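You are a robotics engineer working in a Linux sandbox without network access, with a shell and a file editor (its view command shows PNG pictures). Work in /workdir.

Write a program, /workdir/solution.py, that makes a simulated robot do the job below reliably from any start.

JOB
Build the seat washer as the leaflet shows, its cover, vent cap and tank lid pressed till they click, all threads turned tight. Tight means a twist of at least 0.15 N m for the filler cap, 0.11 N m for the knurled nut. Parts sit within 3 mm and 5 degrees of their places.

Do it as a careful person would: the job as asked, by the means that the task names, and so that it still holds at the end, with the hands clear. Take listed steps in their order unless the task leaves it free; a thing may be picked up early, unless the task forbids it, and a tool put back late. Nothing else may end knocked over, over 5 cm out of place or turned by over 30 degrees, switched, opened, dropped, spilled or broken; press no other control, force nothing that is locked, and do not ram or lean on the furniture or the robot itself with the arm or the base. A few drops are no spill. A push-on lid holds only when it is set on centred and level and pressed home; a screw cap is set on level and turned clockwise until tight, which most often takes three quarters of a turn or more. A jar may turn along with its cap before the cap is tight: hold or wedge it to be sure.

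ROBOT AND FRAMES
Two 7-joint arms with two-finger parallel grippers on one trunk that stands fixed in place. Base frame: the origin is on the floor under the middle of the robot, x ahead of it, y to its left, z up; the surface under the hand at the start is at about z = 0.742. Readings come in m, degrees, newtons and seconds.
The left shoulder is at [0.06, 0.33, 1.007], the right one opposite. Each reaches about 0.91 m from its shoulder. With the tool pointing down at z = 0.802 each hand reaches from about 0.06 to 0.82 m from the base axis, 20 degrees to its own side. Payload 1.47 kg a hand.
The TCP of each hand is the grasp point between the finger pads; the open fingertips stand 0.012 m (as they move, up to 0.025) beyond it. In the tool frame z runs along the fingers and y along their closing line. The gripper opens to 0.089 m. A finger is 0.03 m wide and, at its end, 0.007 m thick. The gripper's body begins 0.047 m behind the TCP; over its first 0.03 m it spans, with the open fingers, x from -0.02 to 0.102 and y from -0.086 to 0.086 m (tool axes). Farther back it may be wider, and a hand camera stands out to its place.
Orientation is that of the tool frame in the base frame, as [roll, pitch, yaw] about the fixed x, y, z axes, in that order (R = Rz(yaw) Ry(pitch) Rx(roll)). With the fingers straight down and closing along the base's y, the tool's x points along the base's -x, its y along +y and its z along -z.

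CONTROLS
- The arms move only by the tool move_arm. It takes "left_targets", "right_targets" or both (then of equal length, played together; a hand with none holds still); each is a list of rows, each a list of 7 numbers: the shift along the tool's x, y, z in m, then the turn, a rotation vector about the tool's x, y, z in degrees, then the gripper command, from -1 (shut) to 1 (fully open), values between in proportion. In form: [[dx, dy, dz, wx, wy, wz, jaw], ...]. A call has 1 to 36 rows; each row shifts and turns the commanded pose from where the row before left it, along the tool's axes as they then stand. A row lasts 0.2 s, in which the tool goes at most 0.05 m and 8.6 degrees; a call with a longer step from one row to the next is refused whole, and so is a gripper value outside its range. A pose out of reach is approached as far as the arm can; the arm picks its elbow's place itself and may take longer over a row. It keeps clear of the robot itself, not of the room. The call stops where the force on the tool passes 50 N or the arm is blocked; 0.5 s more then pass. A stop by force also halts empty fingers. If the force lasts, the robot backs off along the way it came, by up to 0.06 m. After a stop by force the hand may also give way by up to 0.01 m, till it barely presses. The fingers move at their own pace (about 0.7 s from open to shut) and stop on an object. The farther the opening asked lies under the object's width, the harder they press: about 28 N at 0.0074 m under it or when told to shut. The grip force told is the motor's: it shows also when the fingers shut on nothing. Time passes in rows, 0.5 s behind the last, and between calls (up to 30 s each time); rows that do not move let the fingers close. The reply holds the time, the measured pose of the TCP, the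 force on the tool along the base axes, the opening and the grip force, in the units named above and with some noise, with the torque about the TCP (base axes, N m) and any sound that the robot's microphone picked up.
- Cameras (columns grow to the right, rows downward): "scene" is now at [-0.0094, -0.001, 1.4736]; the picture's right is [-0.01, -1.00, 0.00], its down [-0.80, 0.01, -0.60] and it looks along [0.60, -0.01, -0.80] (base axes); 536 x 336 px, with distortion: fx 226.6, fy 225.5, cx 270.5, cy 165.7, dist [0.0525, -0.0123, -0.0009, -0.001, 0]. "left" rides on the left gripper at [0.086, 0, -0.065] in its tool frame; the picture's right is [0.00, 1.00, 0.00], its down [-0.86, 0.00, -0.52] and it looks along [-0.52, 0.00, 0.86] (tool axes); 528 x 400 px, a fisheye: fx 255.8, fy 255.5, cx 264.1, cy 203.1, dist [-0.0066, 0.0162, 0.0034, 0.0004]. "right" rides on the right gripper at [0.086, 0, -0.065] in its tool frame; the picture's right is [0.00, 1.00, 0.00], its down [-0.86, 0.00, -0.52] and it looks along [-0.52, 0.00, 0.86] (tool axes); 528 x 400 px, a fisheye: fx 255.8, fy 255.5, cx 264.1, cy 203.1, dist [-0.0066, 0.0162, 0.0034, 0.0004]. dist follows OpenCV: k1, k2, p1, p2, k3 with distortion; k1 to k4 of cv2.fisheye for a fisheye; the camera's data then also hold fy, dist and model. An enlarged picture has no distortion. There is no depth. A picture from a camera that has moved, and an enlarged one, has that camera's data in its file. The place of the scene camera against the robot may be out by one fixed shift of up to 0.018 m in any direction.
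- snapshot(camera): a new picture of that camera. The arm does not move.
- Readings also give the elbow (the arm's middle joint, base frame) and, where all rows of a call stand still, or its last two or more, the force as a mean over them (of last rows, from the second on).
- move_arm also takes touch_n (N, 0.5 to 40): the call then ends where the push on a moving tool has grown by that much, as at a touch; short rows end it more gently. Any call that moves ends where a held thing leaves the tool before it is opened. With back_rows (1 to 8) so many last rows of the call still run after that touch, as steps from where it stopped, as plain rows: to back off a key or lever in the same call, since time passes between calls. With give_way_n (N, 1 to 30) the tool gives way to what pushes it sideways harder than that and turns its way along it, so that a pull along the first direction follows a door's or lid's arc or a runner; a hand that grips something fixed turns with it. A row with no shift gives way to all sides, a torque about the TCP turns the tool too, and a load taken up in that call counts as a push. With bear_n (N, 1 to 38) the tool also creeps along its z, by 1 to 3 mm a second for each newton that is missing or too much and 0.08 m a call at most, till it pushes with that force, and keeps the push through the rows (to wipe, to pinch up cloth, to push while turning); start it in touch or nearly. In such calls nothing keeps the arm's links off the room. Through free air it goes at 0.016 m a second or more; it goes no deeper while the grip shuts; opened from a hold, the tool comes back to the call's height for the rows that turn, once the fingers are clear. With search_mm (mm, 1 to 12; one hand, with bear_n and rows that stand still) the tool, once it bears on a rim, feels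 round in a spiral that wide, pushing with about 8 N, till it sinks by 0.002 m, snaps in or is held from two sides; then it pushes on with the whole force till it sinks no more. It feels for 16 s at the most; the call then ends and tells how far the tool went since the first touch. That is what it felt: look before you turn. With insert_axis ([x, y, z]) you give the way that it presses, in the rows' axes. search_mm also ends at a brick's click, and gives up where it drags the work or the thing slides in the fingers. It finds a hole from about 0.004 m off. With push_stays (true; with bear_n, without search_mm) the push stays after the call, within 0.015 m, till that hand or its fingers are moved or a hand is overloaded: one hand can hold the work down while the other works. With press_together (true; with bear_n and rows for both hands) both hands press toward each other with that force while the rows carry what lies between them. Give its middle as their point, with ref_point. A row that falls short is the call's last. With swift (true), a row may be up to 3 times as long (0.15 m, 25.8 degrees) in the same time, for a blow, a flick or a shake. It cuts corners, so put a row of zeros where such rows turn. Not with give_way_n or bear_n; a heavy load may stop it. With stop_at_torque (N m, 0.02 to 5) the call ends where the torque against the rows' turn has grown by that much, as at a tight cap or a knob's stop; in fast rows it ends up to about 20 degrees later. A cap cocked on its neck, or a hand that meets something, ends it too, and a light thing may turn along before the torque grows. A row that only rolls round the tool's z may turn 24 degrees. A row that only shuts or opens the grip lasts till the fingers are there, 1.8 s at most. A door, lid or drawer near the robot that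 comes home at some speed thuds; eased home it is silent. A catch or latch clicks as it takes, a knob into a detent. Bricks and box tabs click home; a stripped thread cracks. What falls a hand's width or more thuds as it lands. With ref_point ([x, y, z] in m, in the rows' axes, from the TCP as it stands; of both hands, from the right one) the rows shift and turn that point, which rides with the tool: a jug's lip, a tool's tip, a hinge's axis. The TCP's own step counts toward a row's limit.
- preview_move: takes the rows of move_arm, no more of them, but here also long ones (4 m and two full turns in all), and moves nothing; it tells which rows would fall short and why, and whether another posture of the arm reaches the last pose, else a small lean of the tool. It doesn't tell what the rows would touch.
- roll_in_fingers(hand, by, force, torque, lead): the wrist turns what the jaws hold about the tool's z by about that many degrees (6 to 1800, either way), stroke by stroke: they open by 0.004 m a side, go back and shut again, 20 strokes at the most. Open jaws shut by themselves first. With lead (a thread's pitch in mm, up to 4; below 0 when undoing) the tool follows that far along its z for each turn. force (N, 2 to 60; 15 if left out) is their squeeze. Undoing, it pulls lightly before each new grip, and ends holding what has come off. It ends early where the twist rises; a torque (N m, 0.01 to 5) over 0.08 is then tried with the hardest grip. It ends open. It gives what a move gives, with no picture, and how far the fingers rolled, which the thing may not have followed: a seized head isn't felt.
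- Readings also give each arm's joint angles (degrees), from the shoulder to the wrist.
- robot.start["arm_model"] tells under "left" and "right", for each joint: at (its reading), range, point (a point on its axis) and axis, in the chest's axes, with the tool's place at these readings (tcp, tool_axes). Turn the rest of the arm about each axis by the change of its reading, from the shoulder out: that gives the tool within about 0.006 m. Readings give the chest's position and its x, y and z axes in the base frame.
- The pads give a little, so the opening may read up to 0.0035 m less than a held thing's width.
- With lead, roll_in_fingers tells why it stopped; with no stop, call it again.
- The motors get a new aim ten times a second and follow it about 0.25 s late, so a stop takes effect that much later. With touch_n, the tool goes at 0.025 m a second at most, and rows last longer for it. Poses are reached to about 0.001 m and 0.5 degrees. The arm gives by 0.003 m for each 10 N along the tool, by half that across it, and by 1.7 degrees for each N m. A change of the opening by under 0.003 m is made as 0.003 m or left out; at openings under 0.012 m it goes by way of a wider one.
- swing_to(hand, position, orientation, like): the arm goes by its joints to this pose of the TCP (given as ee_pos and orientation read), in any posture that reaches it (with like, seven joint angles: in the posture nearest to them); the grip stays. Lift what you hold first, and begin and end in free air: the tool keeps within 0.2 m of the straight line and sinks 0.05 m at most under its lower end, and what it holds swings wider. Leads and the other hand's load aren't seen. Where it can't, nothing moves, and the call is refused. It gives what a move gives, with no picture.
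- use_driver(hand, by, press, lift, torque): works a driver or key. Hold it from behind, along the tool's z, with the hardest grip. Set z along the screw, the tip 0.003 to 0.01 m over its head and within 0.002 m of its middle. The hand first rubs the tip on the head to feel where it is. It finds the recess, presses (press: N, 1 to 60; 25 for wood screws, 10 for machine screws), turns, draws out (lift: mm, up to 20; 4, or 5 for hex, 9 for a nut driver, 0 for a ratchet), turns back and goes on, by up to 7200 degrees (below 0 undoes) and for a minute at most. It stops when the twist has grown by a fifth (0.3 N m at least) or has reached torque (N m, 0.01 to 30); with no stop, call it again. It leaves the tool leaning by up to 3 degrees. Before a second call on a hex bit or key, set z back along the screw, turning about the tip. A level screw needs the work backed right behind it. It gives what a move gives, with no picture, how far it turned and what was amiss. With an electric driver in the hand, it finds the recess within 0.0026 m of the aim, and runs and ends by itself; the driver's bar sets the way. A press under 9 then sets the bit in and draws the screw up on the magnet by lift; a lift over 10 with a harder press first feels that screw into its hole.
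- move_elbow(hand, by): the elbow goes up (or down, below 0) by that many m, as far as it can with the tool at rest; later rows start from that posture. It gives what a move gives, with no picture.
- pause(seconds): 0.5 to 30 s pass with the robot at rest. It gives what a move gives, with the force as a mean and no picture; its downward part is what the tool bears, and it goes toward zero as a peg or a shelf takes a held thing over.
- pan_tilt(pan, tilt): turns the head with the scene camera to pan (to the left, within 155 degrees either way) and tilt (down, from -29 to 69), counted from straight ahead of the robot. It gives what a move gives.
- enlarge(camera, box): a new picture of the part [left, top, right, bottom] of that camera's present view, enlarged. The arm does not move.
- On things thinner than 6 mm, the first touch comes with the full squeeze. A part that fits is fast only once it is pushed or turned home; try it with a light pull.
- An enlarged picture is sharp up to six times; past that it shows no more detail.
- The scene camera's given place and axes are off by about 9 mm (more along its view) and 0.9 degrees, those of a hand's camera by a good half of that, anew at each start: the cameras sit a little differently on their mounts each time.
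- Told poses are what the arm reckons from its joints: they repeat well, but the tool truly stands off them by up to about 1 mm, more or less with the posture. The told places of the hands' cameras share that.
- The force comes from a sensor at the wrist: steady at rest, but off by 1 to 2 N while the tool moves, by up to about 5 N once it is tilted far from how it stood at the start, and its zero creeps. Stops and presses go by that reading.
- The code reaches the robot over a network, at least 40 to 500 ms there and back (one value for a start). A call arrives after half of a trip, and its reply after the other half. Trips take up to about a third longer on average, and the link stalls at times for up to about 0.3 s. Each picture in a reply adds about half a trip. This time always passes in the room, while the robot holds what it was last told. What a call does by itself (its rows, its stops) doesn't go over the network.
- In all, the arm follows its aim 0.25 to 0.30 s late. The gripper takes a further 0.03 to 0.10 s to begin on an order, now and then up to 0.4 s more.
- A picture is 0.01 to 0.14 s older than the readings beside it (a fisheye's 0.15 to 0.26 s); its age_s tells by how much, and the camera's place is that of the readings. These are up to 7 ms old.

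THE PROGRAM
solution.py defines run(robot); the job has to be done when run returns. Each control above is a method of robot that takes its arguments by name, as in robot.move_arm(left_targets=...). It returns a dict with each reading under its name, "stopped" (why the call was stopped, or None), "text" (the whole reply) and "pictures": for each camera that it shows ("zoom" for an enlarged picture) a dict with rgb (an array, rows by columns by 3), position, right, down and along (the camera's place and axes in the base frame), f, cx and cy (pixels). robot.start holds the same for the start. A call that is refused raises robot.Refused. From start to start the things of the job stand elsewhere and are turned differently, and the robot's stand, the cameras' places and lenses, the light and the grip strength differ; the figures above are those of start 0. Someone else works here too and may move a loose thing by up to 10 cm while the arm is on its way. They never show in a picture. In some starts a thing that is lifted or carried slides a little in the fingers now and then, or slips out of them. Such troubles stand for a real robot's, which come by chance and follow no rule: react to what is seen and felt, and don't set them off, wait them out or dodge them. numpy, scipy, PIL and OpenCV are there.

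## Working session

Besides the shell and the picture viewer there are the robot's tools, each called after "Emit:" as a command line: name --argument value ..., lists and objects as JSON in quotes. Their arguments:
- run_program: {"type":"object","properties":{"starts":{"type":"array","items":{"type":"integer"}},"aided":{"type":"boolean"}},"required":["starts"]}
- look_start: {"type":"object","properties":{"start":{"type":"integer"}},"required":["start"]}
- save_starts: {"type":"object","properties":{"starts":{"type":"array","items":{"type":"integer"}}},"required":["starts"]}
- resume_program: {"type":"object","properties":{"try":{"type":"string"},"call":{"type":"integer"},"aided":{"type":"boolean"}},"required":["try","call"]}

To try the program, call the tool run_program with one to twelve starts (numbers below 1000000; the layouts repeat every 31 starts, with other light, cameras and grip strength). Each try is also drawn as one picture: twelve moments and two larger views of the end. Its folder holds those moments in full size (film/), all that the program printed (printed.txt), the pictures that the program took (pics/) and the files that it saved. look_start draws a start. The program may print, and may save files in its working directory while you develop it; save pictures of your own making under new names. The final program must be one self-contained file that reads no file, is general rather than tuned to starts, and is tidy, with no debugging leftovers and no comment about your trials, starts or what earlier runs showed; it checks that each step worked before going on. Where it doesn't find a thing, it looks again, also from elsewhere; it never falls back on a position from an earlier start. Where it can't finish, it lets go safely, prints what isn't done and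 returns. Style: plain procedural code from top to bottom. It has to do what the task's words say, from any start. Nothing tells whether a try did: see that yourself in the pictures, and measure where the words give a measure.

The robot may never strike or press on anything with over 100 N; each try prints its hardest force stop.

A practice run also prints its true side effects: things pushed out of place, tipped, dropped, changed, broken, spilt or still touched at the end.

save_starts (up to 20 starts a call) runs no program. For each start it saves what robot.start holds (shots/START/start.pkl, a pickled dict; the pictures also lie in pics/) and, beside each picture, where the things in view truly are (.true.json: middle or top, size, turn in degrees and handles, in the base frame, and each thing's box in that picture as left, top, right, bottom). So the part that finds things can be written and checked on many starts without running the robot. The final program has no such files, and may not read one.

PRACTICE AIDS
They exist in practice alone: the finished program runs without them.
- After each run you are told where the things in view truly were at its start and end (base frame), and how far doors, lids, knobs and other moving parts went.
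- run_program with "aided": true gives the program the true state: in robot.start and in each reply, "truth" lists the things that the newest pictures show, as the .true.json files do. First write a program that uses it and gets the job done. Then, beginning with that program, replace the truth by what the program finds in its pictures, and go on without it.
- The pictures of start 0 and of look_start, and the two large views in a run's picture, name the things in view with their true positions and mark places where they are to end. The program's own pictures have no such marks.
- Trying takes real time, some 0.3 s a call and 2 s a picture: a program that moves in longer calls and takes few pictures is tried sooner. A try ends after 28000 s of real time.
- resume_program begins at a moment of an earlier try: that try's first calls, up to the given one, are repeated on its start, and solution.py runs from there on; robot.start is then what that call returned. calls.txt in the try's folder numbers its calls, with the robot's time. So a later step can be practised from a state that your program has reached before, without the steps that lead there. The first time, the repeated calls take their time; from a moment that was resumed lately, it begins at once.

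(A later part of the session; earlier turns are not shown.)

```bash
cd /workdir; cat src/e_looking* src/e_survey*
```

```text
# ---------------------------------------------------------------- looking

FOUND, PLAINLY, CLEARLY = 0.4, 0.53, 0.75   # shares of a model's edges that a close look shows
SOFT = ("seal", "foam", "boot")             # the kinds that give in the fingers


def enlarged(hand, box, rows=None):
    zoom = call("enlarge", camera=hand, box=[int(side) for side in box])["pictures"]["zoom"]
    return develop({"rgb": zoom["rgb"][:rows], "f": zoom["f"], "centre": np.array([zoom["cx"], zoom["cy"]]),
                    "camera": tool(hand) @ now["mount"][hand], "tool": tool(hand), "gap": opening(hand),
                    "mat": now["mat"].get(hand)})


def wide(hand):
    """A wide picture of what lies beyond the fingers. It also tells how the mat looks to that camera."""
    picture = enlarged(hand, (114, 0, 414, 300), 436)
    picture["mat"] = now["mat"][hand] = mat_colour(picture)
    return picture


def look(hand, point, size):
    """A picture round a point, size pixels of the fisheye wide."""
    local = carry(inverse(tool(hand) @ now["mount"][hand]), point)
    middle = (264, 203) + 256 * unit(local[:2]) * np.arctan2(np.hypot(*local[:2]), local[2])
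    corner_at = np.clip(middle - size / 2, 0, (528 - size, 400 - size))
    return enlarged(hand, [*corner_at, *corner_at + size])


def calibrate(hand):
    """Finds where the camera truly sits on the hand, from the outline of the fingers at two openings."""
    now["mount"][hand] = CAMERA_MOUNT
    for x in (560, 620, 680):
        views = []
        for gap, box in ((20, (199, 180, 329, 310)), (FULLY_OPEN, (124, 190, 404, 400))):
            grip(hand, gap)
            views.append((dict(enlarged(hand, box), camera=CAMERA_MOUNT), hand_shape(opening(hand))))
        share, mount = mount_from(views)
        if share > CLEARLY:
            now["mount"][hand] = mount
            return
        swing(hand, shift(x, 250 * SIDE[hand], FLOOR + HIGH) @ pointing(0, 30))
    raise Trouble(f"the {hand} camera doesn't show the fingers")


def mount_from(views):
    """The share of the fingers' edges that the views show, and the camera's pose on the hand that fits them best."""
    best = (0, np.eye(4))
    for depth in np.arange(-30, 31, 2.0):
        right, down, _ = CAMERA_MOUNT[:3, :3].T
        pose = shift(*unit(Z * fingertip(20) - CAMERA_MOUNT[:3, 3]) * depth)
        _, pose = sweep([views[0][0]], views[0][1], [pose], grid(0.8, (right, 20), (down, 20)), 0.8, None)
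        pose, share, _ = refine(views, pose, (8, 8, 8, 0.8, 0.8, 0.8), None, expected=np.eye(4),
                                windows=(1.5, 1.5, 1.0, 0.6, 0.4, 0.3))
        if share > best[0]:
            best = (share, pose)
    return best[0], FINGER_OFFSET @ inverse(best[1]) @ CAMERA_MOUNT


def body(name):
    return SHAPES[things[name]["kind"]], things[name]["pose"]


def bodies(*without):
    return [body(name) for name in things if name not in without]


def middle_of(name):
    model, pose = body(name)
    return carry(pose, Z * model["height"] / 2)


def relocate(name, pose):
    """Puts a thing at a new pose in the robot's mind; what is fitted to the base goes with it."""
    change = pose @ inverse(things[name]["pose"])
    things[name]["pose"] = pose
    if name == "base":
        for thing in things.values():
            if thing["fitted"]:
                thing["pose"] = change @ thing["pose"]


def sight(picture, name, reach, slack, least=0, step=0.7):
    """Looks for a thing within reach of where it is thought to be. Returns the share of its edges that were found."""
    model, pose = body(name)
    others = bodies(name)
    _, found = sweep([picture], model, [pose], grid(step, (X, reach), (Y, reach)), step, others)
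    expected = shift(*(found - pose)[:3, 3] * (reach > 2)) @ pose
    found, share, count = refine([(picture, model)], found, slack, others, expected=expected)
    if count < 20 or share < max(least, FOUND):
        return 0
    relocate(name, found)
    return share


def sight_askew(picture, name, poses, rise, least):
    """Looks for a part that leans, or stands up to rise higher than in one of the poses."""
    model, others = SHAPES[things[name]["kind"]], bodies(name)
    poses = [turn(turn(Z * heading)[:3, 0] * lean, carry(pose, Z * model["height"] / 2)) @ pose for pose in poses
             for lean in (0, 8, 16, 24) for heading in range(0, 360, 45 if lean else 360)]
    _, pose = sweep([picture], model, poses, grid(1.3, (X, 7), (Y, 7), (Z, rise / 2 + 2)) + Z * rise / 2, 1.3, others)
    pose, share, count = refine([(picture, model)], pose, (3, 3, 3, 6, 6, 3), others, windows=(2, 1.5, 1, 0.6, 0.4))
    if count < 20 or share < max(least, FOUND):
        return 0
    things[name]["pose"] = pose
    return share


def sight_held(picture, name, in_hand):
    """Finds how a part sits in the fingers; it may have slid along them or turned between them."""
    kind, others, hand_pose = things[name]["kind"], bodies(name), picture["tool"]
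    squash = np.diag([1, min(picture["gap"] / now["held"].pinch.width, 1) if kind in SOFT else 1, 1, 1])
    views, axes, expected = [(picture, SHAPES[kind])], hand_pose[:3, :3], hand_pose @ squash @ in_hand
    pose, share, _ = refine(views, expected, (0.6, 0.3, 0.5, 0.5, 1, 1), others, axes, expected)
    pad = carry(hand_pose, Z * (fingertip(picture["gap"]) - 8))
    poses = [turn(axes[:, 1] * pitch, pad) @ expected for pitch in range(-24, 25, 4)]
    _, slid = sweep([picture], SHAPES[kind], poses, grid(1, (axes[:, 0], 12), (axes[:, 2], 14)), 1, others)
    slid, slid_share, _ = refine(views, slid, (3, 0.3, 3, 0.5, 4, 1), others, axes)
    against_its_weight = (slid - expected)[2, 3] > 1.5
    if slid_share > share + (0.25 if against_its_weight else 0.08):
        pose, share = slid, slid_share
    things[name]["pose"] = hand_pose @ inverse(squash) @ inverse(hand_pose) @ pose
    things[name]["pose"][:3, :3] = Rotation.from_matrix(things[name]["pose"][:3, :3]).as_matrix()
    return share
# ---------------------------------------------------------------- finding the parts on the table
# How each kind looks from above, the easiest to find first: a ring (radius, height) on which it shows one colour,
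# that colour (logarithms of red to green, blue to green and brightness, against the mat), and how much it glints.

LOOKS = {
    "base": (55, 24, (-0.57, 0.18, -0.57), 0.3),
    "clean": (22, 95, (-0.5, 0.44, -0.5), 0.4),
    "cover": (20, 50, (-0.65, 0.18, -0.55), 0.4),
    "waste": (20, 90, (-0.05, 0.1, -0.6), 0.3),
    "lid": (20, 12, (-0.06, 0.17, -0.9), 0.25),
    "boot": (15, 36, (-0.06, 0.17, -1.8), 0.4),
    "cap": (14, 24, (-0.38, 0.66, -0.55), 0.3),
    "foam": (14, 18, (0.04, -0.6, -0.05), 0.25),
    "float": (10, 18, (0.48, -0.5, -0.28), 0.25),
    "seal": (9.5, 8.5, (0.68, -0.09, -0.57), 0.3),
    "vent": (24.5, 22, (-0.04, 0.13, 0.28), 0.25),
    "impeller": (18, 12, (-0.04, 0.12, 0.26), 0.25),
    "motor": (12, 54, (-0.05, 0.14, 0.05), 0.5),
    "strainer": (9, 23, (-0.05, 0.14, -0.15), 0.35),
    "stand": (13.5, 30, (0.15, -0.2, -0.2), 0.35),
    "nut": (7, 13, (0.15, -0.7, -0.3), 0.7),
    "nozzle": (3, 25, (-0.05, 0.14, -0.95), 0.45),
}
TABLE = grid(5, (X, 270), (Y, 500)) + (595, 0, FLOOR)   # the places that the hands can reach
VIEWPOINTS = ([(520, 220), (720, 220), (720, -40), (720, -300), (520, -300), (520, -40)],
              [(620, -400), (620, -170), (620, 80), (620, 340)])
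ROUND_ABOUT = [(20, 0), (-80, 90), (110, -90)]          # viewpoints round one place
POSSIBLE, LIKELY, SURE = 0.26, 0.38, 0.42               # merits of a match in wide pictures


def mat_colour(picture):
    """The logarithms of the mat's colour; it is the warmest of the pale surfaces."""
    spots = np.log(cv2.GaussianBlur(picture["rgb"].astype(np.float32), (0, 0), 1.0) + 8)[::5, ::5].reshape(-1, 3)
    pale = spots[(np.ptp(spots, axis=1) < 0.5) & (spots[:, 1] > np.percentile(spots[:, 1], 90) - 0.5)]
    warmth = pale[:, 1] - pale[:, 2]
    return np.median(pale[warmth >= np.percentile(warmth, 70)], 0)


def colours(picture):
    """The picture's colours measured against the mat."""
    if "colours" not in picture:
        tone = np.log(cv2.GaussianBlur(picture["rgb"].astype(np.float32), (0, 0), 1.0) + 8) - picture["mat"]
        picture["colours"] = np.dstack([tone[..., 0] - tone[..., 1], tone[..., 2] - tone[..., 1], tone.mean(2)])
    return picture["colours"]


def colour_match(picture, kind, tolerance=(1, 1, 1)):
    """For each pixel, how near its colour is to that of a kind of part."""
    colour, glint = LOOKS[kind][2:]
    leeway = np.array([0.06 + 0.25 * abs(colour[0]), 0.06 + 0.25 * abs(colour[1]), glint]) * tolerance
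    return np.exp(-np.square((colours(picture) - colour) / leeway).sum(2) / 2).astype(np.float32)


def beyond_area(points):
    low, high = now["area"]
    return np.linalg.norm(np.maximum(np.maximum(low - points[..., :2], points[..., :2] - high), 0), axis=-1)


def likeness(pictures, kind, points, radius):
    """For each point, how far a ring round it shows a patch of the colour of that kind of part."""
    spots = points[:, None] + np.vstack([ring(radius, 0, 8), ring(SHAPES[kind]["radius"] + 12, 0, 8)])[:, :3]
    total, count = 0, 0.5
    for picture in pictures:
        at = pixels(picture, spots)
        seen, found = in_frame(picture, at[:, :8]).all(1), sample(colour_match(picture, kind), at)
        total, count = total + seen * (found[:, :8].mean(1) - 0.5 * found[:, 8:].mean(1)), count + seen
    return np.maximum(total / count, 0) * np.exp(-(beyond_area(points) / 110) ** 2)


def strongest(patch, points, size):
    """The strength and the middle of the strongest patch of colour, which is then wiped out."""
    strength, middle = patch.max(), points[patch.argmax()]
    for _ in range(3):
        near = np.linalg.norm((points - middle)[:, :2], axis=1) < size + 4
        middle = np.average(points[near], 0, patch[near] ** 2 + 1e-9)
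    patch[near | (patch == strength)] = 0
    return strength, middle


def on_its_side(model):
    return shift(z=model["radius"]) @ turn(Y * 90) @ shift(z=-model["height"] / 2)


def postures(kind, spacing):
    """The ways in which a part can rest on a place, turned in steps of about that many mm at its rim."""
    model = SHAPES[kind]
    yaws = np.linspace(0, 360, 2 * int(np.pi * model["radius"] / spacing), endpoint=False)
    if kind == "base":
        return [turn(Z * yaw) for yaw in yaws]
    if kind == "cover":
        return [np.eye(4)] + [turn(Z * yaw) @ on_its_side(model) for yaw in yaws]
    if kind in OBLONG:
        return [turn(Z * yaw) for yaw in yaws[yaws < 180]]
    return [np.eye(4)]


def search(pictures, kind, places, others):
    """The likeliest pose of a part at one of the places, beside the things already known, and its merit."""
    model, (radius, height, _, _) = SHAPES[kind], LOOKS[kind]
    patch = likeness(pictures, kind, places + Z * height, radius)
    for other_model, pose in others:
        if not (kind == "nozzle" and other_model is SHAPES["stand"]):
            live = np.flatnonzero(patch > 0.02)
            gaps = distance(other_model["solids"], carry(inverse(pose), places[live] + Z * 6))
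            patch[live[gaps < radius]] = 0
    size = model["height"] / 2 if kind == "cover" else model["radius"]
    step, reach = max(2, size / 30), min(5 + size / 4, 25)
    shifts, rests = grid(step, (X, reach), (Y, reach)), postures(kind, 2.5 * step)
    best, least = (0, None), max(0.04, patch.max() / 5)
    for batch in range(8):
        guesses = []
        while patch.max() > least and len(guesses) < min(60 / len(rests), 3 + 4 * batch):
            strength, place = strongest(patch, places, size)
            poses = [shift(*place) @ rest for rest in rests]
            guesses.append((sweep(pictures, model, poses, shifts, step, None)[0] * strength ** 0.3, strength, poses))
        for _, strength, poses in sorted(guesses, key=lambda guess: -guess[0])[:2]:
            _, rough = sweep(pictures, model, poses, shifts, step)
            fine, share, count = refine([(picture, model) for picture in pictures], rough, (5, 5, 2, 0.3, 0.3, 8), others,
                                        windows=(2 * step, 1.5 * step, 2, 1.5))
            was, middle = carry(rough, Z * model["height"] / 2), carry(fine, Z * model["height"] / 2)
            pose = shift(*(middle - was)[:2]) @ turn(Z * turn_of(fine @ inverse(rough))[2], was) @ rough
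            best = max(best, (share * strength ** 0.3 * min(1, count / 60), pose), key=lambda found: found[0])
        if best[0] > SURE + 0.06 * max(2 - batch, 0):
            break
    return best


def kind_of(name):
    return name.split()[-1]


def redness(pictures, point):
    return sum(sample(colours(picture), pixels(picture, point[None]))[0, 0] for picture in pictures)


def turn_end_for_end(pictures, slack, windows, margin=1):
    """Tells by its lip which way round the cover lies. Returns whether that is not as it was thought."""
    model, pose = body("cover")
    merits = []
    for way_round in [pose] + [pose @ shift(z=length) @ turn(X * 180) for length in (90, 97, 104)]:
        way_round, share, count = refine([(picture, model) for picture in pictures], way_round, slack, bodies("cover"), windows=windows)
        lip = carry(way_round, ring(21, 102)[:, :3])
        tints = np.concatenate([sample(colours(picture), pixels(picture, lip))[in_frame(picture, pixels(picture, lip)), 0]
                                for picture in pictures] + [[0]])
        merits.append((count * (share - 0.4) * np.mean(tints < LOOKS["cover"][2][0] / 2), way_round))
    if DEBUG: note('   ends', [round(merit[0], 1) for merit in merits])
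    merit, way_round = max(merits[1:], key=lambda found: found[0])
    if merit > margin * max(merits[0][0], 0):
        things["cover"]["pose"] = way_round
        return True
    return False


def find(name, pictures, places, least):
    """Searches the pictures for a loose thing and notes its pose if the match is good enough."""
    others = [body(known) for known in things if known != name and not things[known]["fitted"]]
    merit, pose = search(pictures, kind_of(name), places, others)
    if merit <= least:
        return False
    if name == "base":   # its ends look alike: the red switch tells them apart, and later how it stood before
        pose = max(pose, pose @ turn(Z * 180), key=lambda way_round: way_round[:3, 0] @ things[name]["pose"][:3, 0]
                   if name in things else redness(pictures, carry(way_round, (*SWITCH, 28))))
    if name == "nozzle" and "stand" in things and np.linalg.norm((pose - things["stand"]["pose"])[:2, 3]) < 12:
        pose = shift(z=5) @ pose
    things.setdefault(name, {"kind": kind_of(name), "pose": pose, "fitted": False})
    relocate(name, pose)
    if name == "cover" and lying(pose):
        turn_end_for_end(pictures, (5, 5, 1, 0.3, 0.3, 4), (4, 3, 2, 1.5))
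    return True


def places_round(name):
    return grid(5, (X, 140), (Y, 140)) + (*middle_of(name)[:2], FLOOR)


def hover(hand, x, y):
    """Takes a hand's camera high over a place on the table."""
    pose = pointing(0, 14)
    pose[:3, 3] = (np.clip(x, 440, 740), y, FLOOR + 358) - pose[:3, :3] @ CAMERA_MOUNT[:3, 3]
    take_turn(hand)
    swing(hand, leaned(hand, pose))
    grip(hand, FULLY_OPEN)


def overview(x, y):
    hand = "left" if y > 90 else "right"
    hover(hand, x, y)
    return wide(hand)


def views_round(point, size=None):
    """Pictures of a point from three sides, wide ones unless a size is given."""
    hand, pictures = "left" if point[1] > 0 else "right", []
    for offset in ROUND_ABOUT:
        hover(hand, *point[:2] + offset)
        pictures.append(look(hand, point, size) if size else wide(hand))
    return pictures


def survey():
    """Finds everything on the table; for what is in doubt it looks again from other places, and then closely."""
    names = [name for kind in LOOKS for name in (("first seal", "second seal") if kind == "seal" else (kind,))]
    now["area"], pictures = (TABLE[:, :2].min(0), TABLE[:, :2].max(0)), []
    for viewpoints in VIEWPOINTS:
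        if all(name in things or name == "stand" for name in names):
            break
        pictures += [overview(*viewpoint) for viewpoint in viewpoints]
        for name in names:
            if name not in things and find(name, pictures, TABLE, POSSIBLE if name == "stand" else LIKELY):
                note_area()
    if not ("base" in things or find("base", pictures, TABLE, POSSIBLE)):
        raise Trouble("the base is nowhere to be seen")
    for step in STEPS:
        if step.name not in things and find_fallen(step.name, pictures, TABLE):
            note_area()


def note_area():
    """Once most things are known, notes the area over which they are spread."""
    if len(things) > 9:
        middles = np.array([middle_of(name)[:2] for name in things])
        now["area"] = (middles.min(0) - 30, middles.max(0) + 30)


def any_way_up(kind):
    """The ways in which a part can be turned about its middle, about 15 degrees apart."""
    return [turn(Z * heading) @ turn(Y * lean) @ turn(Z * spin) @ shift(z=-SHAPES[kind]["height"] / 2)
            for lean in range(0, 91 if kind in EITHER_WAY else 181, 15)
            for heading in np.linspace(0, 360, int(23.5 * np.sin(np.radians(lean))) + 1, endpoint=False)
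            for spin in range(0, 180 if kind in OBLONG else 1, 30 if lean % 180 else 15)]


def gap_to(others, points):
    """How far points are from the table and the things on it."""
    return np.min([points[:, 2] - FLOOR] + [distance(model["solids"], carry(inverse(pose), points)) for model, pose in others], 0)


def best_few(pictures, model, poses, shifts, step, count):
    """The poses that match best, each at its best shift."""
    matches = sorted((sweep(pictures, model, [pose], shifts, step) for pose in poses), key=lambda match: -match[0])
    return [pose for _, pose in matches[:count]]


def rod_votes(pictures, pose):
    """How many pictures show the white tip of the waste tank's rod where it should be seen, less how many don't."""
    tip, votes = shape(SHAPES["waste"]["solids"], [ring(2, 87.3, 12)]), 0
    for picture in pictures:
        if len(outline(picture, tip, pose, [])) > 8:
            on_it, round_it = (np.median(sample(colours(picture), pixels(picture, carry(pose, ring(radius, 87)[:, :3])))[:, 2])
                               for radius in (2, 13))
            votes += 1 if on_it > round_it + 0.36 else -1
    return votes


def either_way(pictures, kind, pose, others, windows):
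    """Fits a part near a pose, and also turned over; the better fit shows more edges than chance would."""
    views, slack = [(picture, SHAPES[kind]) for picture in pictures], (4, 4, 4, 8, 8, 8)
    fit = refine(views, pose, slack, others, windows=windows)
    if kind == "waste":   # it is as wide as it is high
        fits = [refine(views, fit[0] @ turn(X * angle, bulk_of(kind)), slack, others, windows=windows) for angle in (90, 180, 270)]
        return max([fit, *fits], key=lambda fit: fit[1] + 0.1 * rod_votes(pictures, fit[0]))
    fits = [fit, refine(views, turned_over(kind, fit[0]), slack, others, windows=windows)]
    return max(fits, key=lambda fit: -lean_of(fit[0]) if kind in EITHER_WAY else fit[2] * (fit[1] - 0.2))


def search_fallen(pictures, kind, middle, others):
    """The likeliest pose of a part that rests any way up near a point, and the share of its edges that were found."""
    model, size = SHAPES[kind], span(SHAPES[kind])
    pictures = [dict(picture, gate=colour_match(picture, kind, (1.7, 1.7, 3))) for picture in pictures]
    step, poses = max(1.5, size / 10), [shift(*middle) @ way_up for way_up in any_way_up(kind)]
    on_table = [raised(pose, FLOOR + 1 - lowest(model, pose)) for pose in poses]
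    guesses = (best_few(pictures, model, on_table, grid(step, (X, size + 6), (Y, size + 6)), step, 20)
               + best_few(pictures, model, poses, grid(step, (X, 5 * step), (Y, 5 * step), (Z, 5 * step)), step, 20))
    step, fits = 0.7 * step, []
    nudges = [np.eye(4)] + [turn(sign * 5 * axis, Z * model["height"] / 2) for sign in (1, -1) for axis in (X, Y, Z)]
    shifts = grid(step, (X, step), (Y, step), (Z, 2 * step))
    guesses = [sweep(pictures, model, [pose @ nudge for nudge in nudges], shifts, step) for pose in guesses]
    for _, pose in sorted(guesses, key=lambda guess: -guess[0])[:10]:
        pose, share, count = either_way(pictures, kind, pose, others, (2 * step, 1.5 * step, step, 1.5, 1, 0.7))
        twin = any(body is model and np.linalg.norm((place - pose)[:3, 3]) < 10 for body, place in others)
        if -7 < gap_to(others, carry(pose, model["edges"][:, :3])).min() < 8 and not twin:
            fits.append((count * (share - 0.25), share * min(1, count / 100), pose))
    return max(fits, key=lambda fit: fit[0], default=(0, 0, None))[1:]


def rested(model, pose):
    """The pose of a part that is near the table, set down on it."""
    if lowest(model, pose) > FLOOR + 7:
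        return pose
    if lean_of(pose) < 6:
        return levelled(raised(pose, FLOOR - pose[2, 3]))
    return raised(pose, FLOOR - lowest(model, pose))


def find_fallen(name, pictures, places):
    """Looks closely at the patches of a part's colour, for it may have toppled or landed on something."""
    kind, others, best = kind_of(name), bodies(name), (0, None)
    points, size = (places[::2, None] + Z * np.arange(5, 170, 10)[:, None]).reshape(-1, 3), span(SHAPES[kind])
    points = points[np.abs(gap_to(others, points) - size / 2 - 3) < size / 2]
    patch = likeness(pictures, kind, points, 0.6 * LOOKS[kind][0])
    middles = [middle for strength, middle in (strongest(patch, points, size) for _ in range(5)) if strength > 0.05]
    if name in things and places is not TABLE:
        middles.insert(2, middle_of(name))
    for middle in middles:
        if best[0] < CLEARLY - 0.1:
            closer = views_round(middle, min(2.2 * size + 70, 220))
            best = max(best, search_fallen(closer, kind, middle, others), key=lambda found: found[0])
    if best[0] > PLAINLY - 0.05:
        things[name] = {"kind": kind, "pose": rested(SHAPES[kind], best[1]), "fitted": False}
    return best[0] > PLAINLY - 0.05


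def seek(name):
    """Looks for a thing that isn't where it was: first round that place, then all over the table."""
    pictures, can_fall = [], name != "base"
    if name in things:
        places, pictures = places_round(name), views_round(middle_of(name))
        keep_track(pictures[0], name)
        if find_fallen(name, pictures, places) if can_fall else find(name, pictures, places, SURE):
            return
    pictures += [overview(*viewpoint) for viewpoint in VIEWPOINTS[0]]
    if not (can_fall and find_fallen(name, pictures, TABLE) or find(name, pictures, TABLE, POSSIBLE)):
        raise Trouble("it is nowhere to be seen")


def keep_track(picture, but=None):
    """Notes the new places of loose things that have been moved. Returns whether there are any."""
    moved = False
    for name in [name for name in things if not things[name]["fitted"] and name != but]:
        model, pose = body(name)
        if in_frame(picture, pixels(picture, middle_of(name))) and len(outline(picture, model, pose, bodies(name))) > 40:
            _, pose = sweep([picture], model, [pose], grid(2, (X, 6), (Y, 6)), 2)
            share = refine([(picture, model)], pose, (3, 3, 2, 0.3, 0.3, 3), bodies(name), windows=(4, 2, 1.5))[1]
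            before = middle_of(name)
            if share < 0.5 and find(name, [picture], places_round(name), max(share + 0.1, SURE)):
                moved |= np.linalg.norm(middle_of(name) - before) > 8
    return moved
```

```bash
cd /workdir; cat src/f_planning* src/f_rescue*
```

```text
# ---------------------------------------------------------------- planning
# The ways to pinch each kind of part, the best first: its width there, the heights over its foot between which the
# pads touch it, the bearing of the line that the fingers close along (None: any), and how far they squeeze.

Pinch = namedtuple("Pinch", "width low high closing squeeze breadth offset", defaults=[0, 0])
PINCHES = {
    "seal": [Pinch(25.8, 1.2, 8.5, None, 3.2)],
    "boot": [Pinch(42.6, 26, 36, None, 11)],
    "motor": [Pinch(35.6, 35, 54, None, 8), Pinch(35.6, 10, 35, None, 8)],
    "impeller": [Pinch(46.8, 1.5, 12, None, 8)],
    "nut": [Pinch(21.6, 5, 13, None, 14)],
    "cover": [Pinch(58, 74, 97, None, 8)],
    "foam": [Pinch(43.6, 9, 18, None, 16)],
    "vent": [Pinch(58.4, 4, 21, None, 8)],
    "clean": [Pinch(58.6, 68, 95, 0, 8), Pinch(32, 98, 114, None, 8)],
    "strainer": [Pinch(30.8, 16, 23, None, 6)],
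    "cap": [Pinch(41.6, 5, 23, None, 8)],
    "waste": [Pinch(59, 70, 96, 0, 8), Pinch(9, 71, 87, None, 9)],
    "float": [Pinch(29.8, 5, 18, None, 6)],
    "lid": [Pinch(16.3, 14, 27.5, 0, 8), Pinch(52.4, 14, 27.5, 90, 8)],
    "nozzle": [Pinch(54.2, 62, 80, 0, 8), Pinch(16.3, 62, 80, 90, 8)],
}
LEEWAY = 14           # how much wider than a part the fingers are opened round it
EASY, HARD = 36, 60   # the costs of a plan that needs no second thought, and of one that is a last resort

# A plan takes a part from its start to a goal with one hand. hold is the tool's pose in the part's frame. The hand
# comes straight down to a point that lies back from there along the fingers. A rescue is for a part that has fallen.
Plan = namedtuple("Plan", "cost name hand pinch hold start goal back rescue", defaults=[None] * 6 + [0, False])


def hold(pinch, spin, tilt):
    """The tool's pose on a standing part. A tilted pad is set off so that its low corner does the holding."""
    aside = np.clip(0.4 * tilt, -12, 12) * (pinch.high - pinch.low < 15)
    tip = pinch.low + (15 - abs(aside)) * np.sin(np.radians(abs(tilt)))
    middle = (tip + pinch.high) / 2
    depth = (middle - tip) / np.cos(np.radians(tilt))
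    return shift(z=middle) @ pointing(spin, tilt) @ shift(aside, 0, depth - fingertip(pinch.width))


def side_hold(pinch, spin, tilt):
    """The tool's pose on the upper end of a tall part that lies on its side."""
    return turn(Z * spin) @ shift(z=pinch.high - 17) @ pointing(0, tilt) @ shift(z=14 - fingertip(pinch.width))


def squared(pose, kind):
    """The pose of a part that leans, set upright about its middle; the fingers needn't lean with it."""
    half = SHAPES[kind]["height"] / 2
    return pose if lying(pose) else levelled(pose @ shift(z=half)) @ shift(z=-half)


def balls_at(poses, gap):
    """The middles of the balls that fill the hand, for each pose of the tool, and their radii."""
    balls = hand_balls(gap)
    return balls[:, :3] @ poses[:, :3, :3].transpose(0, 2, 1) + poses[:, None, :3, 3], balls[:, 3]


def room(poses, gap, others):
    """For each pose of the tool, how near the hand comes to the other things."""
    points, radii = balls_at(poses, gap)
    nearest = np.full(points.shape[:2], 40.0)
    for model, pose in others:
        local = carry(inverse(pose), points)
        near = (np.hypot(local[..., 0], local[..., 1]) < model["radius"] + radii + 40) & (local[..., 2] < model["height"] + radii + 40)
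        gaps = distance(model["solids"], local[near]) - np.broadcast_to(radii, near.shape)[near]
        nearest[near] = np.minimum(nearest[near], gaps)
    over_table = np.where(radii > 5, points[..., 2] - radii - FLOOR, 40)
    return np.minimum(nearest, over_table).min(1)


def passes(kind, pose, holds, gap, back=0):
    """For each hold on a part in a pose, whether the hand gets there past the part itself."""
    aloft = raised(pose, 500)
    stages = [aloft @ holds] + [raised(aloft @ holds @ shift(z=-back), by) for by in (0, 12, 28, 50)]
    clear = np.ones(len(holds), bool)
    for stage in stages:
        clear[clear] = room(stage[clear], gap, [(SHAPES[kind], aloft)]) > 1
    return clear


def trespass(poses):
    """How far the hand stands out over the area of the parts, where it isn't known what stands."""
    (points, radii), (low, high) = balls_at(poses, 60), now["area"]
    beyond = np.maximum(np.maximum(low[1] - points[..., 1], points[..., 1] - high[1]), points[..., 0] - high[0])
    return np.maximum(beyond + radii - 0.5 * np.maximum(points[..., 2] - FLOOR - 150, 0), 0).max(1)


def view_blocked(poses, point, others):
    """For each pose of the tool, whether something stands between its camera and a point."""
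    eyes = (poses @ CAMERA_MOUNT)[:, None, :3, 3]
    points = point + (eyes - point) * np.linspace(0.3, 0.9, 7)[:, None]
    return np.min([distance(model["solids"], carry(inverse(pose), points)).min(1) for model, pose in others], 0) < 2


def failures(poses):
    """For each pose of the tool, how many grasps much like it have failed in this step."""
    return sum(np.abs((poses - failed) * (25, 25, 25, 1)).max((1, 2)) < 10 for failed in now["failed"])


def tilts(poses):
    """For each pose of the tool, how far it is from pointing down, and how far the line it closes along is from level."""
    return np.degrees(np.arccos(np.clip(-poses[:, 2, 2], -1, 1))), np.degrees(np.arcsin(np.minimum(np.abs(poses[:, 2, 1]), 1)))


def costs(hand, poses, gap, others, point, rise, ease, most_slant=11):
    """How bad each pose of the tool is for working at a point, coming from rise above it; a tilt of ease costs one."""
    reach = np.minimum(spare_reach(hand, poses), spare_reach(hand, raised(poses, rise)))
    cramped = np.maximum(260 - np.linalg.norm(to_wrist(hand, poses)[:, :2], axis=1), 0)
    roll, (tilt, slant) = np.abs(wrist_roll(hand, poses)), tilts(poses)
    live = (reach > 4) & (cramped < 90) & (roll < 150) & (slant < most_slant) & (tilt < 76)
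    cost = np.where(live, (tilt / ease) ** 2 + (tilt > 2) + (roll / 90) ** 3 + 60 / np.maximum(reach, 1) + cramped / 6, np.inf)
    if live.any():
        poses = poses[live]
        free = np.min([room(raised(poses, by), gap, others) for by in (0, rise / 2, rise)], 0)
        cost[live] += (np.where(free > 0.5, 60 / (np.maximum(free, 0) + 1), np.inf) + 8 * failures(poses)
                       + trespass(poses) / (2 if now["failed"] else 5) + 6 * view_blocked(poses, point, others))
    return cost


def cheapest(plans):
    return min(plans, key=lambda plan: plan.cost, default=Plan(np.inf))


def plan_move(name, start, goal, rise, others):
    """Chooses the hand and its hold on a part, and which way round the part is to come to its goal."""
    kind, best = things[name]["kind"], Plan(np.inf)
    start = squared(start, kind)
    if lying(start):
        holder, ease, angles = side_hold, 25, [sign * tilt for tilt in (45, 60, 30, 75, 20) for sign in (1, -1)]
    else:
        holder, ease, angles = hold, 8.5, sorted(range(-40, 41, 4), key=abs)
    for (rank, pinch), tilt in product(enumerate(PINCHES[kind]), angles):
        if not lying(start) and 2 * (tilt / ease) ** 2 + 8 * rank > best.cost:
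            continue
        spins = np.arange(0, 360, 15) if pinch.closing is None else np.array([pinch.closing - 90, pinch.closing + 90])
        holds = np.array([holder(pinch, spin, tilt) for spin in spins])
        fits = passes(kind, start, holds, pinch.width + LEEWAY)
        allowed = fits[:, None] & ((spins[:, None] - spins) % (180 if kind in OBLONG else 1) == 0)
        for hand in SIDE:
            taking = costs(hand, start @ holds, pinch.width + LEEWAY + 4, others, carry(start, Z * pinch.high), 40, ease)
            if taking.min() < best.cost:
                leaving = costs(hand, goal @ holds, pinch.width + 8, others, carry(goal, Z * rise), rise + 8, ease)
                both = np.where(allowed, taking[:, None] + leaving, np.inf) + 8 * rank
                first, last = np.unravel_index(both.argmin(), both.shape)
                best = cheapest([best, Plan(both.min(), name, hand, pinch, holds[first], start,
                                            goal @ holds[last] @ inverse(holds[first]))])
    return best


def free_places(name, others):
    """A few places among the parts where there is room to set one down, those that both hands reach first."""
    radius, (low, high) = SHAPES[things[name]["kind"]]["radius"], now["area"]
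    places = grid(15, (X, 300), (Y, 500)) + (*(low + high) / 2, FLOOR)
    places = places[((places[:, :2] > low + 20 + radius) & (places[:, :2] < high - 20 - radius)).all(1)]
    free = np.min([distance(model["solids"], carry(inverse(pose), places + Z * 15)) for model, pose in others], 0) - radius
    reach = np.array([np.linalg.norm((places - shoulder(hand))[:, :2], axis=1) for hand in SIDE])
    worth = np.minimum(free, 45) - np.maximum(reach.max(0) - 660, 0) / 8 - np.maximum(reach.min(0) - 660, 0)
    chosen = []
    for k in np.argsort(-worth):
        if free[k] > 12 and len(chosen) < 6 and all(np.linalg.norm(places[k] - place) > 50 for place in chosen):
            chosen.append(places[k])
    return chosen


def plan_relay(name, goal, rise, others, keep_off=()):
    """Plans to stand a part on a free place from which it is easier to take to its goal."""
    kind, start, best = things[name]["kind"], things[name]["pose"], Plan(np.inf)
    for place, yaw in product(free_places(name, [*others, *keep_off]), range(0, 180 if kind in OBLONG else 1, 45)):
        if best.cost > EASY - 6:
            stop = shift(*place) @ turn(Z * yaw)
            there = plan_move(name, start, stop, 20, others)
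            if there.cost < best.cost:
                best = cheapest([best, there._replace(cost=max(there.cost, plan_move(name, stop, goal, rise, others).cost))])
    return best
# ---------------------------------------------------------------- planning for parts that have fallen
# A fallen part is pinched wherever the fingers get at it. A round one offers its whole side and, if it is short,
# its two ends; the others offer these faces. breadth is half the width of a flat one; a wall has an offset from the axis.

CLASPS = {
    "clean": [Pinch(58.6, 0, 94, 0, 8, 46), Pinch(32, 98, 114, None, 8)],
    "strainer": [Pinch(30.8, 15, 23, None, 6), Pinch(21.2, 0, 14, None, 6)],
    "waste": [Pinch(59, 0, 96, 0, 8, 46), Pinch(2.8, 60, 96, 90, 8, 26, 44.8), Pinch(9, 71, 87, None, 9)],
    "lid": [Pinch(16.3, 13, 27, 0, 8, 25), Pinch(52.4, 13, 27, 90, 8, 7), Pinch(58.7, 7, 11, 0, 8, 45)],
    "nozzle": [Pinch(54.2, 64, 79, 0, 8, 7), Pinch(16.3, 52, 79, 90, 8, 14), Pinch(19.2, 0, 42, None, 8)],
}
SNUG = 8          # the leeway of the fingers round a fallen part
MOST_SLANT = 46   # how far from level they may close


def faces_of(kind):
    """The pinches for a fallen part, each with frames midway between the pads, which close along their y."""
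    model, found = SHAPES[kind], []
    for pinch in CLASPS.get(kind, [PINCHES[kind][0]._replace(low=0)]):
        closings = range(0, 360, 15) if pinch.closing is None else (pinch.closing, pinch.closing + 180)
        found.append((pinch, [turn(Z * (closing - 90)) @ shift(0, offset, (pinch.low + pinch.high) / 2)
                              for closing in closings for offset in {pinch.offset, -pinch.offset}]))
    if kind not in OBLONG and model["height"] < 40:
        half = 0.7 * model["radius"]
        found.append((Pinch(model["height"], -half, half, None, 7, half),
                      [shift(z=model["height"] / 2) @ turn(X * quarter) for quarter in (90, -90)]))
    return found


def clasps(kind, pinch, frames):
    """Holds from all sides in which the pads lap over a part's faces, and how weak each of them is."""
    half, tips = (pinch.high - pinch.low) / 2, []
    for angle, aside, depth in product(range(0, 360, 15), (0, 8, -8, 15, -15), (4, 7, 11, 17, 26)):
        edge = np.abs(turn(Y * angle)[:3, 2]) @ (pinch.breadth, 0, half)
        tips.append(turn(Y * angle) @ shift(aside, 0, depth - edge))
    spots = np.array([(x * pinch.breadth, 0, z * half) for x, z in product(np.linspace(-1, 1, 9), repeat=2)])
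    x, _, z = np.array([carry(inverse(tip), spots) for tip in tips]).T
    lap = np.minimum(np.minimum(15.5 - np.abs(x), -z), z + 36).max(0)
    tips, lap = np.array(tips)[lap > 3.4], lap[lap > 3.4]
    tips = np.concatenate([frame @ tips for frame in frames])
    lever = np.linalg.norm((tips @ shift(z=-8))[:, :3, 3] - bulk_of(kind), axis=1)
    return tips @ shift(z=-fingertip(pinch.width)), np.tile(30 / np.minimum(lap, 10), len(frames)) + lever / 8


def awkwardness(poses, gap):
    """How bad each pose of the tool is by its tilt alone; it is ruled out if the hand would touch the table."""
    (points, radii), (tilt, slant) = balls_at(poses, gap), tilts(poses)
    possible = (tilt < 76) & (slant < MOST_SLANT) & ((points[..., 2] - radii).min(1) > FLOOR + 2)
    return np.where(possible, (tilt / 25) ** 2 + (slant / 15) ** 2, np.inf)


def resting_ways(kind):
    """The poses in which a part can be let go over the table, each with the cost of what is then left to do.

    It may be on its foot, on its rim so that it rocks onto its foot, on a side or on its head.
    """
    model = SHAPES[kind]
    rocking = np.degrees(np.arctan2(model["solids"][0, 3], bulk_of(kind)[2])) - 18
    leans = {0: 0, 90: 25, 180: 40} | ({rocking: 8} if rocking > 25 else {})
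    if kind in EITHER_WAY:
        leans |= {180: 0, 180 - rocking: 8}
    ways = []
    for lean, cost in leans.items():
        for roll in range(0, 360 if lean % 180 else 1, 90 if kind in OBLONG else 15):
            way_up = turn(Y * lean) @ turn(Z * roll)
            way_up = shift(*-carry(way_up, Z * model["height"] / 2)[:2], FLOOR - lowest(model, way_up)) @ way_up
            ways.append((raised(way_up, 4 if cost else 0), cost))
    return ways


def ways_to_rescue(name, others):
    """Plans to take a fallen part, each for a way of setting it down but not yet for a place; the cheapest first."""
    kind, start, plans = things[name]["kind"], things[name]["pose"], []
    for (pinch, frames), back in product(faces_of(kind), (0, 30)):
        gap, (holds, weak) = pinch.width + SNUG, clasps(kind, pinch, frames)
        good = np.isfinite(awkwardness(start @ holds, gap))
        good[good] = passes(kind, start, holds[good], gap, back)
        if not good.any():
            continue
        holds = holds[good]
        weak = weak[good] + (tilts(start @ holds)[1] / 15) ** 2 + back / 10
        leaving = [(rest, awkwardness(rest @ holds, gap) + cost) for rest, cost in resting_ways(kind)]
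        for hand in SIDE:
            taking = weak + np.max([costs(hand, start @ holds @ shift(z=-z), gap + 1, others, middle_of(name), 40, 25, MOST_SLANT)
                                    for z in {0, back}], 0)
            plans += [Plan(taking[k] + cost[k], name, hand, pinch, holds[k], start, rest, back, True)
                      for rest, cost in leaving for k in np.argsort(taking + cost)[:3]]
    return sorted((plan for plan in plans if np.isfinite(plan.cost)), key=lambda plan: plan.cost)


def plan_rescue(name, others, keep_off=()):
    """Plans to set a fallen part down on a free place: standing, or else so that it can be stood up next."""
    kind, best = things[name]["kind"], Plan(np.inf)
    places = free_places(name, [*others, *keep_off])
    for plan in ways_to_rescue(name, others)[:600]:
        gap = plan.pinch.width + SNUG
        if plan.cost > best.cost - 5 or not passes(kind, plan.goal, plan.hold[None], gap, plan.back)[0]:
            continue
        for place in places:
            stops = np.array([shift(*place[:2]) @ turn(Z * yaw) @ plan.goal for yaw in range(0, 360, 20)])
            cost = plan.cost + np.max([costs(plan.hand, stops @ plan.hold @ shift(z=-z), gap, others, place + Z * 20, 30, 99, MOST_SLANT)
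                                       for z in {0, plan.back}], 0)
            if abs(plan.goal[2, 2]) < 0.1:   # it is stood up from the side of its top, which should face the robot
                cost += np.abs(wrap(bearing(stops[:, :3, 2].T) - 180)) / 25
            for k in np.argsort(cost):
                if cost[k] < best.cost and gap_to(others, carry(raised(stops[k], 20), SHAPES[kind]["edges"][:, :3])).min() > 8:
                    best = plan._replace(cost=cost[k], goal=stops[k])
    return best


# ---------------------------------------------------------------- choosing the next move

def plan_aside(step, others, keep_off=()):
    """Plans to set a step's part down on a free place."""
    start, plan = things[step.name]["pose"], Plan(np.inf)
    if step.name == "cover" or not lying(start):
        plan = plan_relay(step.name, place_of(step), step.entry, others, keep_off)
    if plan.cost > HARD and (lean_of(start) > 5 or start[2, 3] > FLOOR + 8):
        plan = cheapest([plan, plan_rescue(step.name, others, keep_off)])
    return plan


def plan_part(step, others):
    """Plans to take a step's part to its place, or else to a better start. Returns whether it gets to its place too."""
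    start, direct = things[step.name]["pose"], Plan(np.inf)
    if step.name == "cover" or not lying(start):
        direct = plan_move(step.name, start, place_of(step), step.entry, others)
    if direct.cost > EASY:
        aside = plan_aside(step, others)
        if aside.cost < direct.cost - 10:
            return aside, False
    return direct, True


def plan_step(step):
    """The next move toward a step; where its part is hemmed in, that is to set a neighbour aside."""
    plan, final = plan_part(step, bodies(step.name))
    round_it = (shape([tube(90, 0, 100)], [ring(90, 0)]), shift(*middle_of(step.name)[:2], FLOOR))
    for later in STEPS[STEPS.index(step) + 1:]:
        if plan.cost > HARD and later.name in things and np.linalg.norm(middle_of(later.name) - middle_of(step.name)) < 190:
            without = plan_part(step, bodies(step.name, later.name))[0]
            if without.cost < plan.cost - 15:
                aside = plan_aside(later, bodies(later.name), [round_it])
                if aside.cost < plan.cost - 15:
                    plan, final = aside._replace(cost=max(aside.cost, without.cost)), False
    if not np.isfinite(plan.cost):
        now["lost"] = step.name
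        raise Trouble("no hand can get at it")
    return plan, final
```

```bash
cd /workdir; cat src/g_handling*
```

```text
# ---------------------------------------------------------------- handling parts

def place_of(step, like=None):
    """Where a step's part belongs; of the poses that come to the same, the one turned most like another."""
    pose = things[step.parent]["pose"] @ shift(*step.place)
    if like is None:
        return pose
    spin = bearing((inverse(pose) @ like)[:3, 0])
    return pose @ turn(Z * (180 * np.round(spin / 180) if step.name in OBLONG else spin))


def sight_washer(picture, step):
    """Finds afresh what is built so far, and on it the part that carries a step's part. Returns whether it was seen."""
    base = levelled(things["base"]["pose"])
    relocate("base", raised(base, FLOOR - base[2, 3]))
    built = [done for done in STEPS[:STEPS.index(step)] if things[done.name]["fitted"]]
    for done in built:
        things[done.name]["pose"] = place_of(done, things[done.name]["pose"])
    names, base = ["base"] + [done.name for done in built], things["base"]["pose"]
    washer = joined([(body(name)[0], (inverse(base) @ things[name]["pose"])[:3, 3]) for name in names])
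    views, others, slack = [(picture, washer)], bodies(*names), (2, 2, 1, 0.15, 0.15, 0.4)
    _, nudged = sweep([picture], washer, [base], grid(0.7, (X, 2.8), (Y, 2.8)), 0.7, others)
    pose, share, count = refine(views, base, slack, others)
    nudged, nudged_share, _ = refine(views, nudged, slack, others, expected=base)
    if nudged_share > share + 0.04:
        pose, share = nudged, nudged_share
    if share < CLEARLY:
        _, moved = sweep([picture], washer, [base @ turn(Z * yaw) for yaw in np.arange(-3, 3.1, 0.75)],
                         grid(1, (X, 10), (Y, 10)), 1, others)
        moved, moved_share, _ = refine(views, moved, slack, others)
        if moved_share > max(share + 0.15, CLEARLY - 0.05):
            pose, share = moved, moved_share
    if DEBUG: note('   washer', round(share, 2), count, dstr(base, pose), pstr(pose)); _mark2(picture, pose)
    if count < 30 or share < PLAINLY:
        return False
    relocate("base", pose)
    if step.parent != "base":
        sight(picture, step.parent, 1.4, (0.7, 0.7, 0.2, 0.5, 0.5, 1), CLEARLY - 0.1)
    return True


def sight_loose(picture, name):
    """Finds a loose part exactly. It may stand tilted, or lie the other way round."""
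    before = things[name]["pose"]
    share = sight(picture, name, 8, (3, 3, 0.7, 0.2, 0.2, 3), PLAINLY)
    if share < CLEARLY:
        share = sight_askew(picture, name, [before], 4, max(share + 0.1, PLAINLY)) or share
    if not share:
        now["lost"] = name
        raise Trouble("it isn't where it was")
    if name == "cover" and lying(before) and turn_end_for_end([picture], (3, 3, 0.7, 0.2, 0.2, 3), (2, 1.5, 1, 0.6), 1.5):
        raise Trouble("it lies the other way round")
    if name == "waste" and rod_votes([picture], things[name]["pose"]) < 0:
        things[name]["pose"] = turned_over(name, things[name]["pose"])
        raise Trouble("it is the other way up")


def pick(plan):
    """Takes a part and returns its pose in the tool's frame."""
    name, hand = plan.name, plan.hand
    ready = plan.start @ plan.hold @ shift(z=-plan.back)
    take_turn(hand)
    swing(hand, at_height(hand, ready, HIGH))
    grip(hand, plan.pinch.width + (SNUG if plan.rescue else LEEWAY))
    if keep_track(wide(hand)):
        raise Trouble("something has been moved")
    top = carry(things[name]["pose"], body(name)[0]["edges"][:, :3])[:, 2].max()
    rise = top + 12 - carry(ready, hand_balls(opening(hand))[:, :3])[:, 2].min()
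    go(hand, at_height(hand, ready, max(OVER_ALL, ready[2, 3] + rise + 10 - FLOOR)))
    lower(hand, leaned(hand, raised(ready, rise)))
    sight_loose(look(hand, middle_of(name), 280 if name in OBLONG or lying(plan.start) else 200), name)
    grasp = (things[name]["pose"] if plan.rescue else squared(things[name]["pose"], things[name]["kind"])) @ plan.hold
    ready = grasp @ shift(z=-plan.back)
    try:
        lower(hand, raised(ready, min(rise - 3, 40)), ready, grasp)
        take_hold(hand, plan.pinch)
    except Trouble:
        now["failed"].append(grasp)
        raise
    now["held"] = plan._replace(start=things[name]["pose"])
    seen = inverse(tool(hand)) @ things[name]["pose"]
    in_hand = turn(Y * turn_of(seen @ plan.hold)[1]) @ inverse(plan.hold)
    middle = carry(plan.hold, Z * fingertip(plan.pinch.width))
    in_hand[:3, 3] += (carry(seen, middle) - carry(in_hand, middle)) * (1, 0, 1)
    now["in hand"] = in_hand


def held_pose():
    return tool(now["held"].hand) @ now["in hand"]


def tool_for(pose):
    """The pose of the tool that has the held part in this pose."""
    return pose @ inverse(now["in hand"])


def convey(goal):
    """Carries the held part over whatever stands near its way, and lowers it to the goal."""
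    name, hand = now["held"].name, now["held"].hand
    start, end = tool(hand), tool_for(goal)
    track = np.linspace(start[:2, 3], end[:2, 3], 12)
    tops = [carry(pose, model["edges"][:, :3])[:, 2].max() for model, pose in bodies(name)
            if np.linalg.norm(track - pose[:2, 3], axis=1).min() < model["radius"] + 130]
    load = np.vstack([carry(now["in hand"], body(name)[0]["edges"][:, :3]), hand_balls(opening(hand))[:, :3]])
    hangs = max(-(load @ between(hand, start, end, share)[2, :3]).min() for share in (0, 0.25, 0.5, 0.75, 1))
    level = max(max(tops, default=FLOOR) + 20 + max(hangs, 30), start[2, 3] + 30, end[2, 3] + 20)
    go(hand, leaned(hand, raised(start, 30)), step=15, within=99)
    go(hand, leaned(hand, raised(start, level - start[2, 3])), leaned(hand, raised(end, level - end[2, 3])), within=99)
    go(hand, end, step=5, touch_n=5)


def see_held(picture):
    """Notes how the held part sits in the fingers now."""
    name = now["held"].name
    share = sight_held(picture, name, now["in hand"])
    now["in hand"] = inverse(picture["tool"]) @ things[name]["pose"]
    return share


def within_room(pose, rise):
    """Whether the hand can bring the held part down into a pose, as it sits in the fingers."""
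    held, poses = now["held"], np.array([tool_for(raised(pose, by)) for by in (0, rise)])
    return spare_reach(held.hand, poses).min() > -1 and room(poses, held.pinch.width, bodies(held.name)).min() > -1


def press(hand, axis, force, rows, **options):
    now["told"][hand] = None
    return call("move_arm", **{hand + "_targets": [row(hand)] * int(np.clip(rows, 6, 36))}, bear_n=force,
                insert_axis=(axis @ tool(hand)[:3, :3]).tolist(), **options)


def let_go(hand, pinch, back=0):
    now["held"] = None
    grip(hand, pinch.width + 8)
    drawn = tool(hand) @ shift(z=-back)
    go(hand, *[drawn] * (back > 0), leaned(hand, raised(drawn, min(pinch.high - pinch.low + 15, 40))), step=12, within=99)


def set_down(pose):
    """Sets the held part down on the table; unless it stands on its foot there, it has to be found afresh."""
    held, kind = now["held"], kind_of(now["held"].name)
    convey(raised(pose, 30))
    see_held(look(held.hand, carry(tool(held.hand), Z * 15), 280))
    go(held.hand, tool_for(raised(pose, 16 if lying(held.start) else 8)), step=15)
    move(held.hand, tool_for(raised(pose, -8)), step=2, touch_n=2.5)
    things[held.name]["pose"] = right_way_up(kind, pose)
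    if lean_of(things[held.name]["pose"]) > 1:
        now["lost"] = held.name
    let_go(held.hand, held.pinch, held.back)


def height_over(seat, pose):
    return (inverse(seat) @ pose)[2, 3]


def ease_in(step, seat):
    """Lowers a soft part, which a push would turn in the fingers, into the mouth of its place.

    Where it meets the rim, it is lifted and tried a little to one side. Returns the seat as the hand felt it, if it did.
    """
    hand = now["held"].hand
    for aside in ((0, 0), (0.9, 0), (-0.9, 0), (0, 1.2), (0, -1.2), (1.8, 0), (-1.8, 0)):
        mouth = shift(*tool(hand)[:3, :2] @ aside * (1, 1, 0)) @ seat
        go(hand, tool_for(mouth @ shift(z=step.entry + 2)))
        move(hand, tool_for(mouth @ shift(z=step.entry - 6)), step=1, rest=1, touch_n=2.5)
        if height_over(seat, held_pose()) < step.entry - 4.5:
            return mouth
    return None


def line_up(step):
    """Looks at the held part and at its place, and returns the pose in which it will sit there."""
    picture = look(now["held"].hand, carry(place_of(step), Z * (step.entry + 15)), 300)
    things[step.name]["pose"] = held_pose()
    if not sight_washer(picture, step):
        now["lost"] = "base"
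        raise Trouble("the base isn't where it was")
    if see_held(picture) < FOUND:
        raise Trouble("it doesn't sit in the fingers as it should")
    seat = place_of(step, held_pose())
    if not within_room(seat, step.entry):
        raise Trouble("it has slid too far in the fingers")
    return seat


def push_in(step, seat, searches):
    """Pushes the held part down into its seat, feeling round for the way in if need be. Returns whether it went in."""
    hand = now["held"].hand
    move(hand, tool_for(seat @ shift(z=step.rest - 3)), step=4, touch_n=3)
    for options in [{}] + [{"search_mm": width} for width in searches]:
        press(hand, -seat[:3, 2], step.push, 6 + (height_over(seat, held_pose()) - step.rest) / 2, **options)
        if not holding(hand, now["held"].pinch):
            raise Trouble("it slipped out of the fingers")
        if height_over(seat, held_pose()) < step.rest + min(4, (step.entry - step.rest) / 2):
            things[step.name]["pose"] = seat @ shift(z=step.rest)
            return True
    return False


def settle(step, feel):
    """Lines the held part up and lowers it into its place. Returns whether it went in."""
    hand, seat = now["held"].hand, line_up(step)
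    if step.name in ("boot", "foam"):
        mouth = ease_in(step, seat)
        went_in = mouth is not None and push_in(step, mouth, [])
    else:
        go(hand, tool_for(seat @ shift(z=step.entry + 2)))
        went_in = push_in(step, seat, [feel])
    if not went_in:
        go(hand, tool_for(seat @ shift(z=step.entry + 8)), step=10)
    return went_in


def sits_right(step, highest):
    """Whether a step's part is thought to sit level in its place, no higher over it than that."""
    pose = things[step.name]["pose"]
    off = inverse(place_of(step, pose)) @ pose
    return np.hypot(*off[:2, 3]) < 5 and -5 < off[2, 3] < highest + 3.5 and np.linalg.norm(turn_of(off)) < 5


def sight_seated(picture, step, highest):
    """Finds a part that has been set in its place. Returns the share of its edges that were found."""
    name = step.name
    sight_washer(picture, step)
    seat = place_of(step, things[name]["pose"])
    heights = np.linspace(0, highest, int(highest / 1.5) + 1) if name in now["fast"] else [highest]
    things[name]["pose"] = sweep([picture], body(name)[0], [seat @ shift(z=z) for z in heights],
                                 grid(0.7, (X, 0.7), (Y, 0.7)), 0.7, bodies(name))[1]
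    share = sight(picture, name, 1.4, (0.7, 0.7, 2, 2, 2, 1), PLAINLY)
    if share < 0.85:
        share = sight_askew(picture, name, [seat], min(step.entry, 30), max(share + 0.1, PLAINLY)) or share
    if DEBUG: note('   seated', name, round(share, 2), dstr(seat, things[name]["pose"]))
    return share


def second_look(hand, name):
    """A picture of a part from higher up and farther round it; the hand then comes back."""
    start, middle = aim(hand), middle_of(name)
    higher = leaned(hand, raised(start, 70))
    go(hand, higher, leaned(hand, turn(-Z * np.copysign(60, wrist_roll(hand, start)), middle) @ higher), within=99)
    picture = look(hand, middle, 220)
    go(hand, higher, start, within=99)
    return picture


def check_seated(step, hand, highest):
    """Looks whether a part sits in its place, no higher over it than that. If not, it counts as loose unless it is fast."""
    name = step.name
    share = sight_seated(look(hand, middle_of(name), 300), step, highest)
    if not (share and sits_right(step, highest)):
        share = sight_seated(second_look(hand, name), step, highest)
    right = share > 0 and sits_right(step, highest)
    things[name]["fitted"] = right or name in now["fast"]
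    if not share:
        now["lost"] = name
    if not right:
        raise Trouble("it doesn't sit right")


def put_on(step):
    """Fetches a step's part and sets it in its place."""
    for _ in range(5):
        plan, final = plan_step(step)
        pick(plan)
        if final:
            break
        set_down(plan.goal)
        if now["lost"]:
            seek(plan.name)
            now["lost"] = None
    else:
        raise Trouble("no hand can get it there")
    convey(place_of(step, plan.goal) @ shift(z=step.entry + 8))
    if not any(settle(step, feel) for feel in (3, 4, 5)):
        raise Trouble("it doesn't go in")
    let_go(plan.hand, plan.pinch)
    check_seated(step, plan.hand, step.rest)
```

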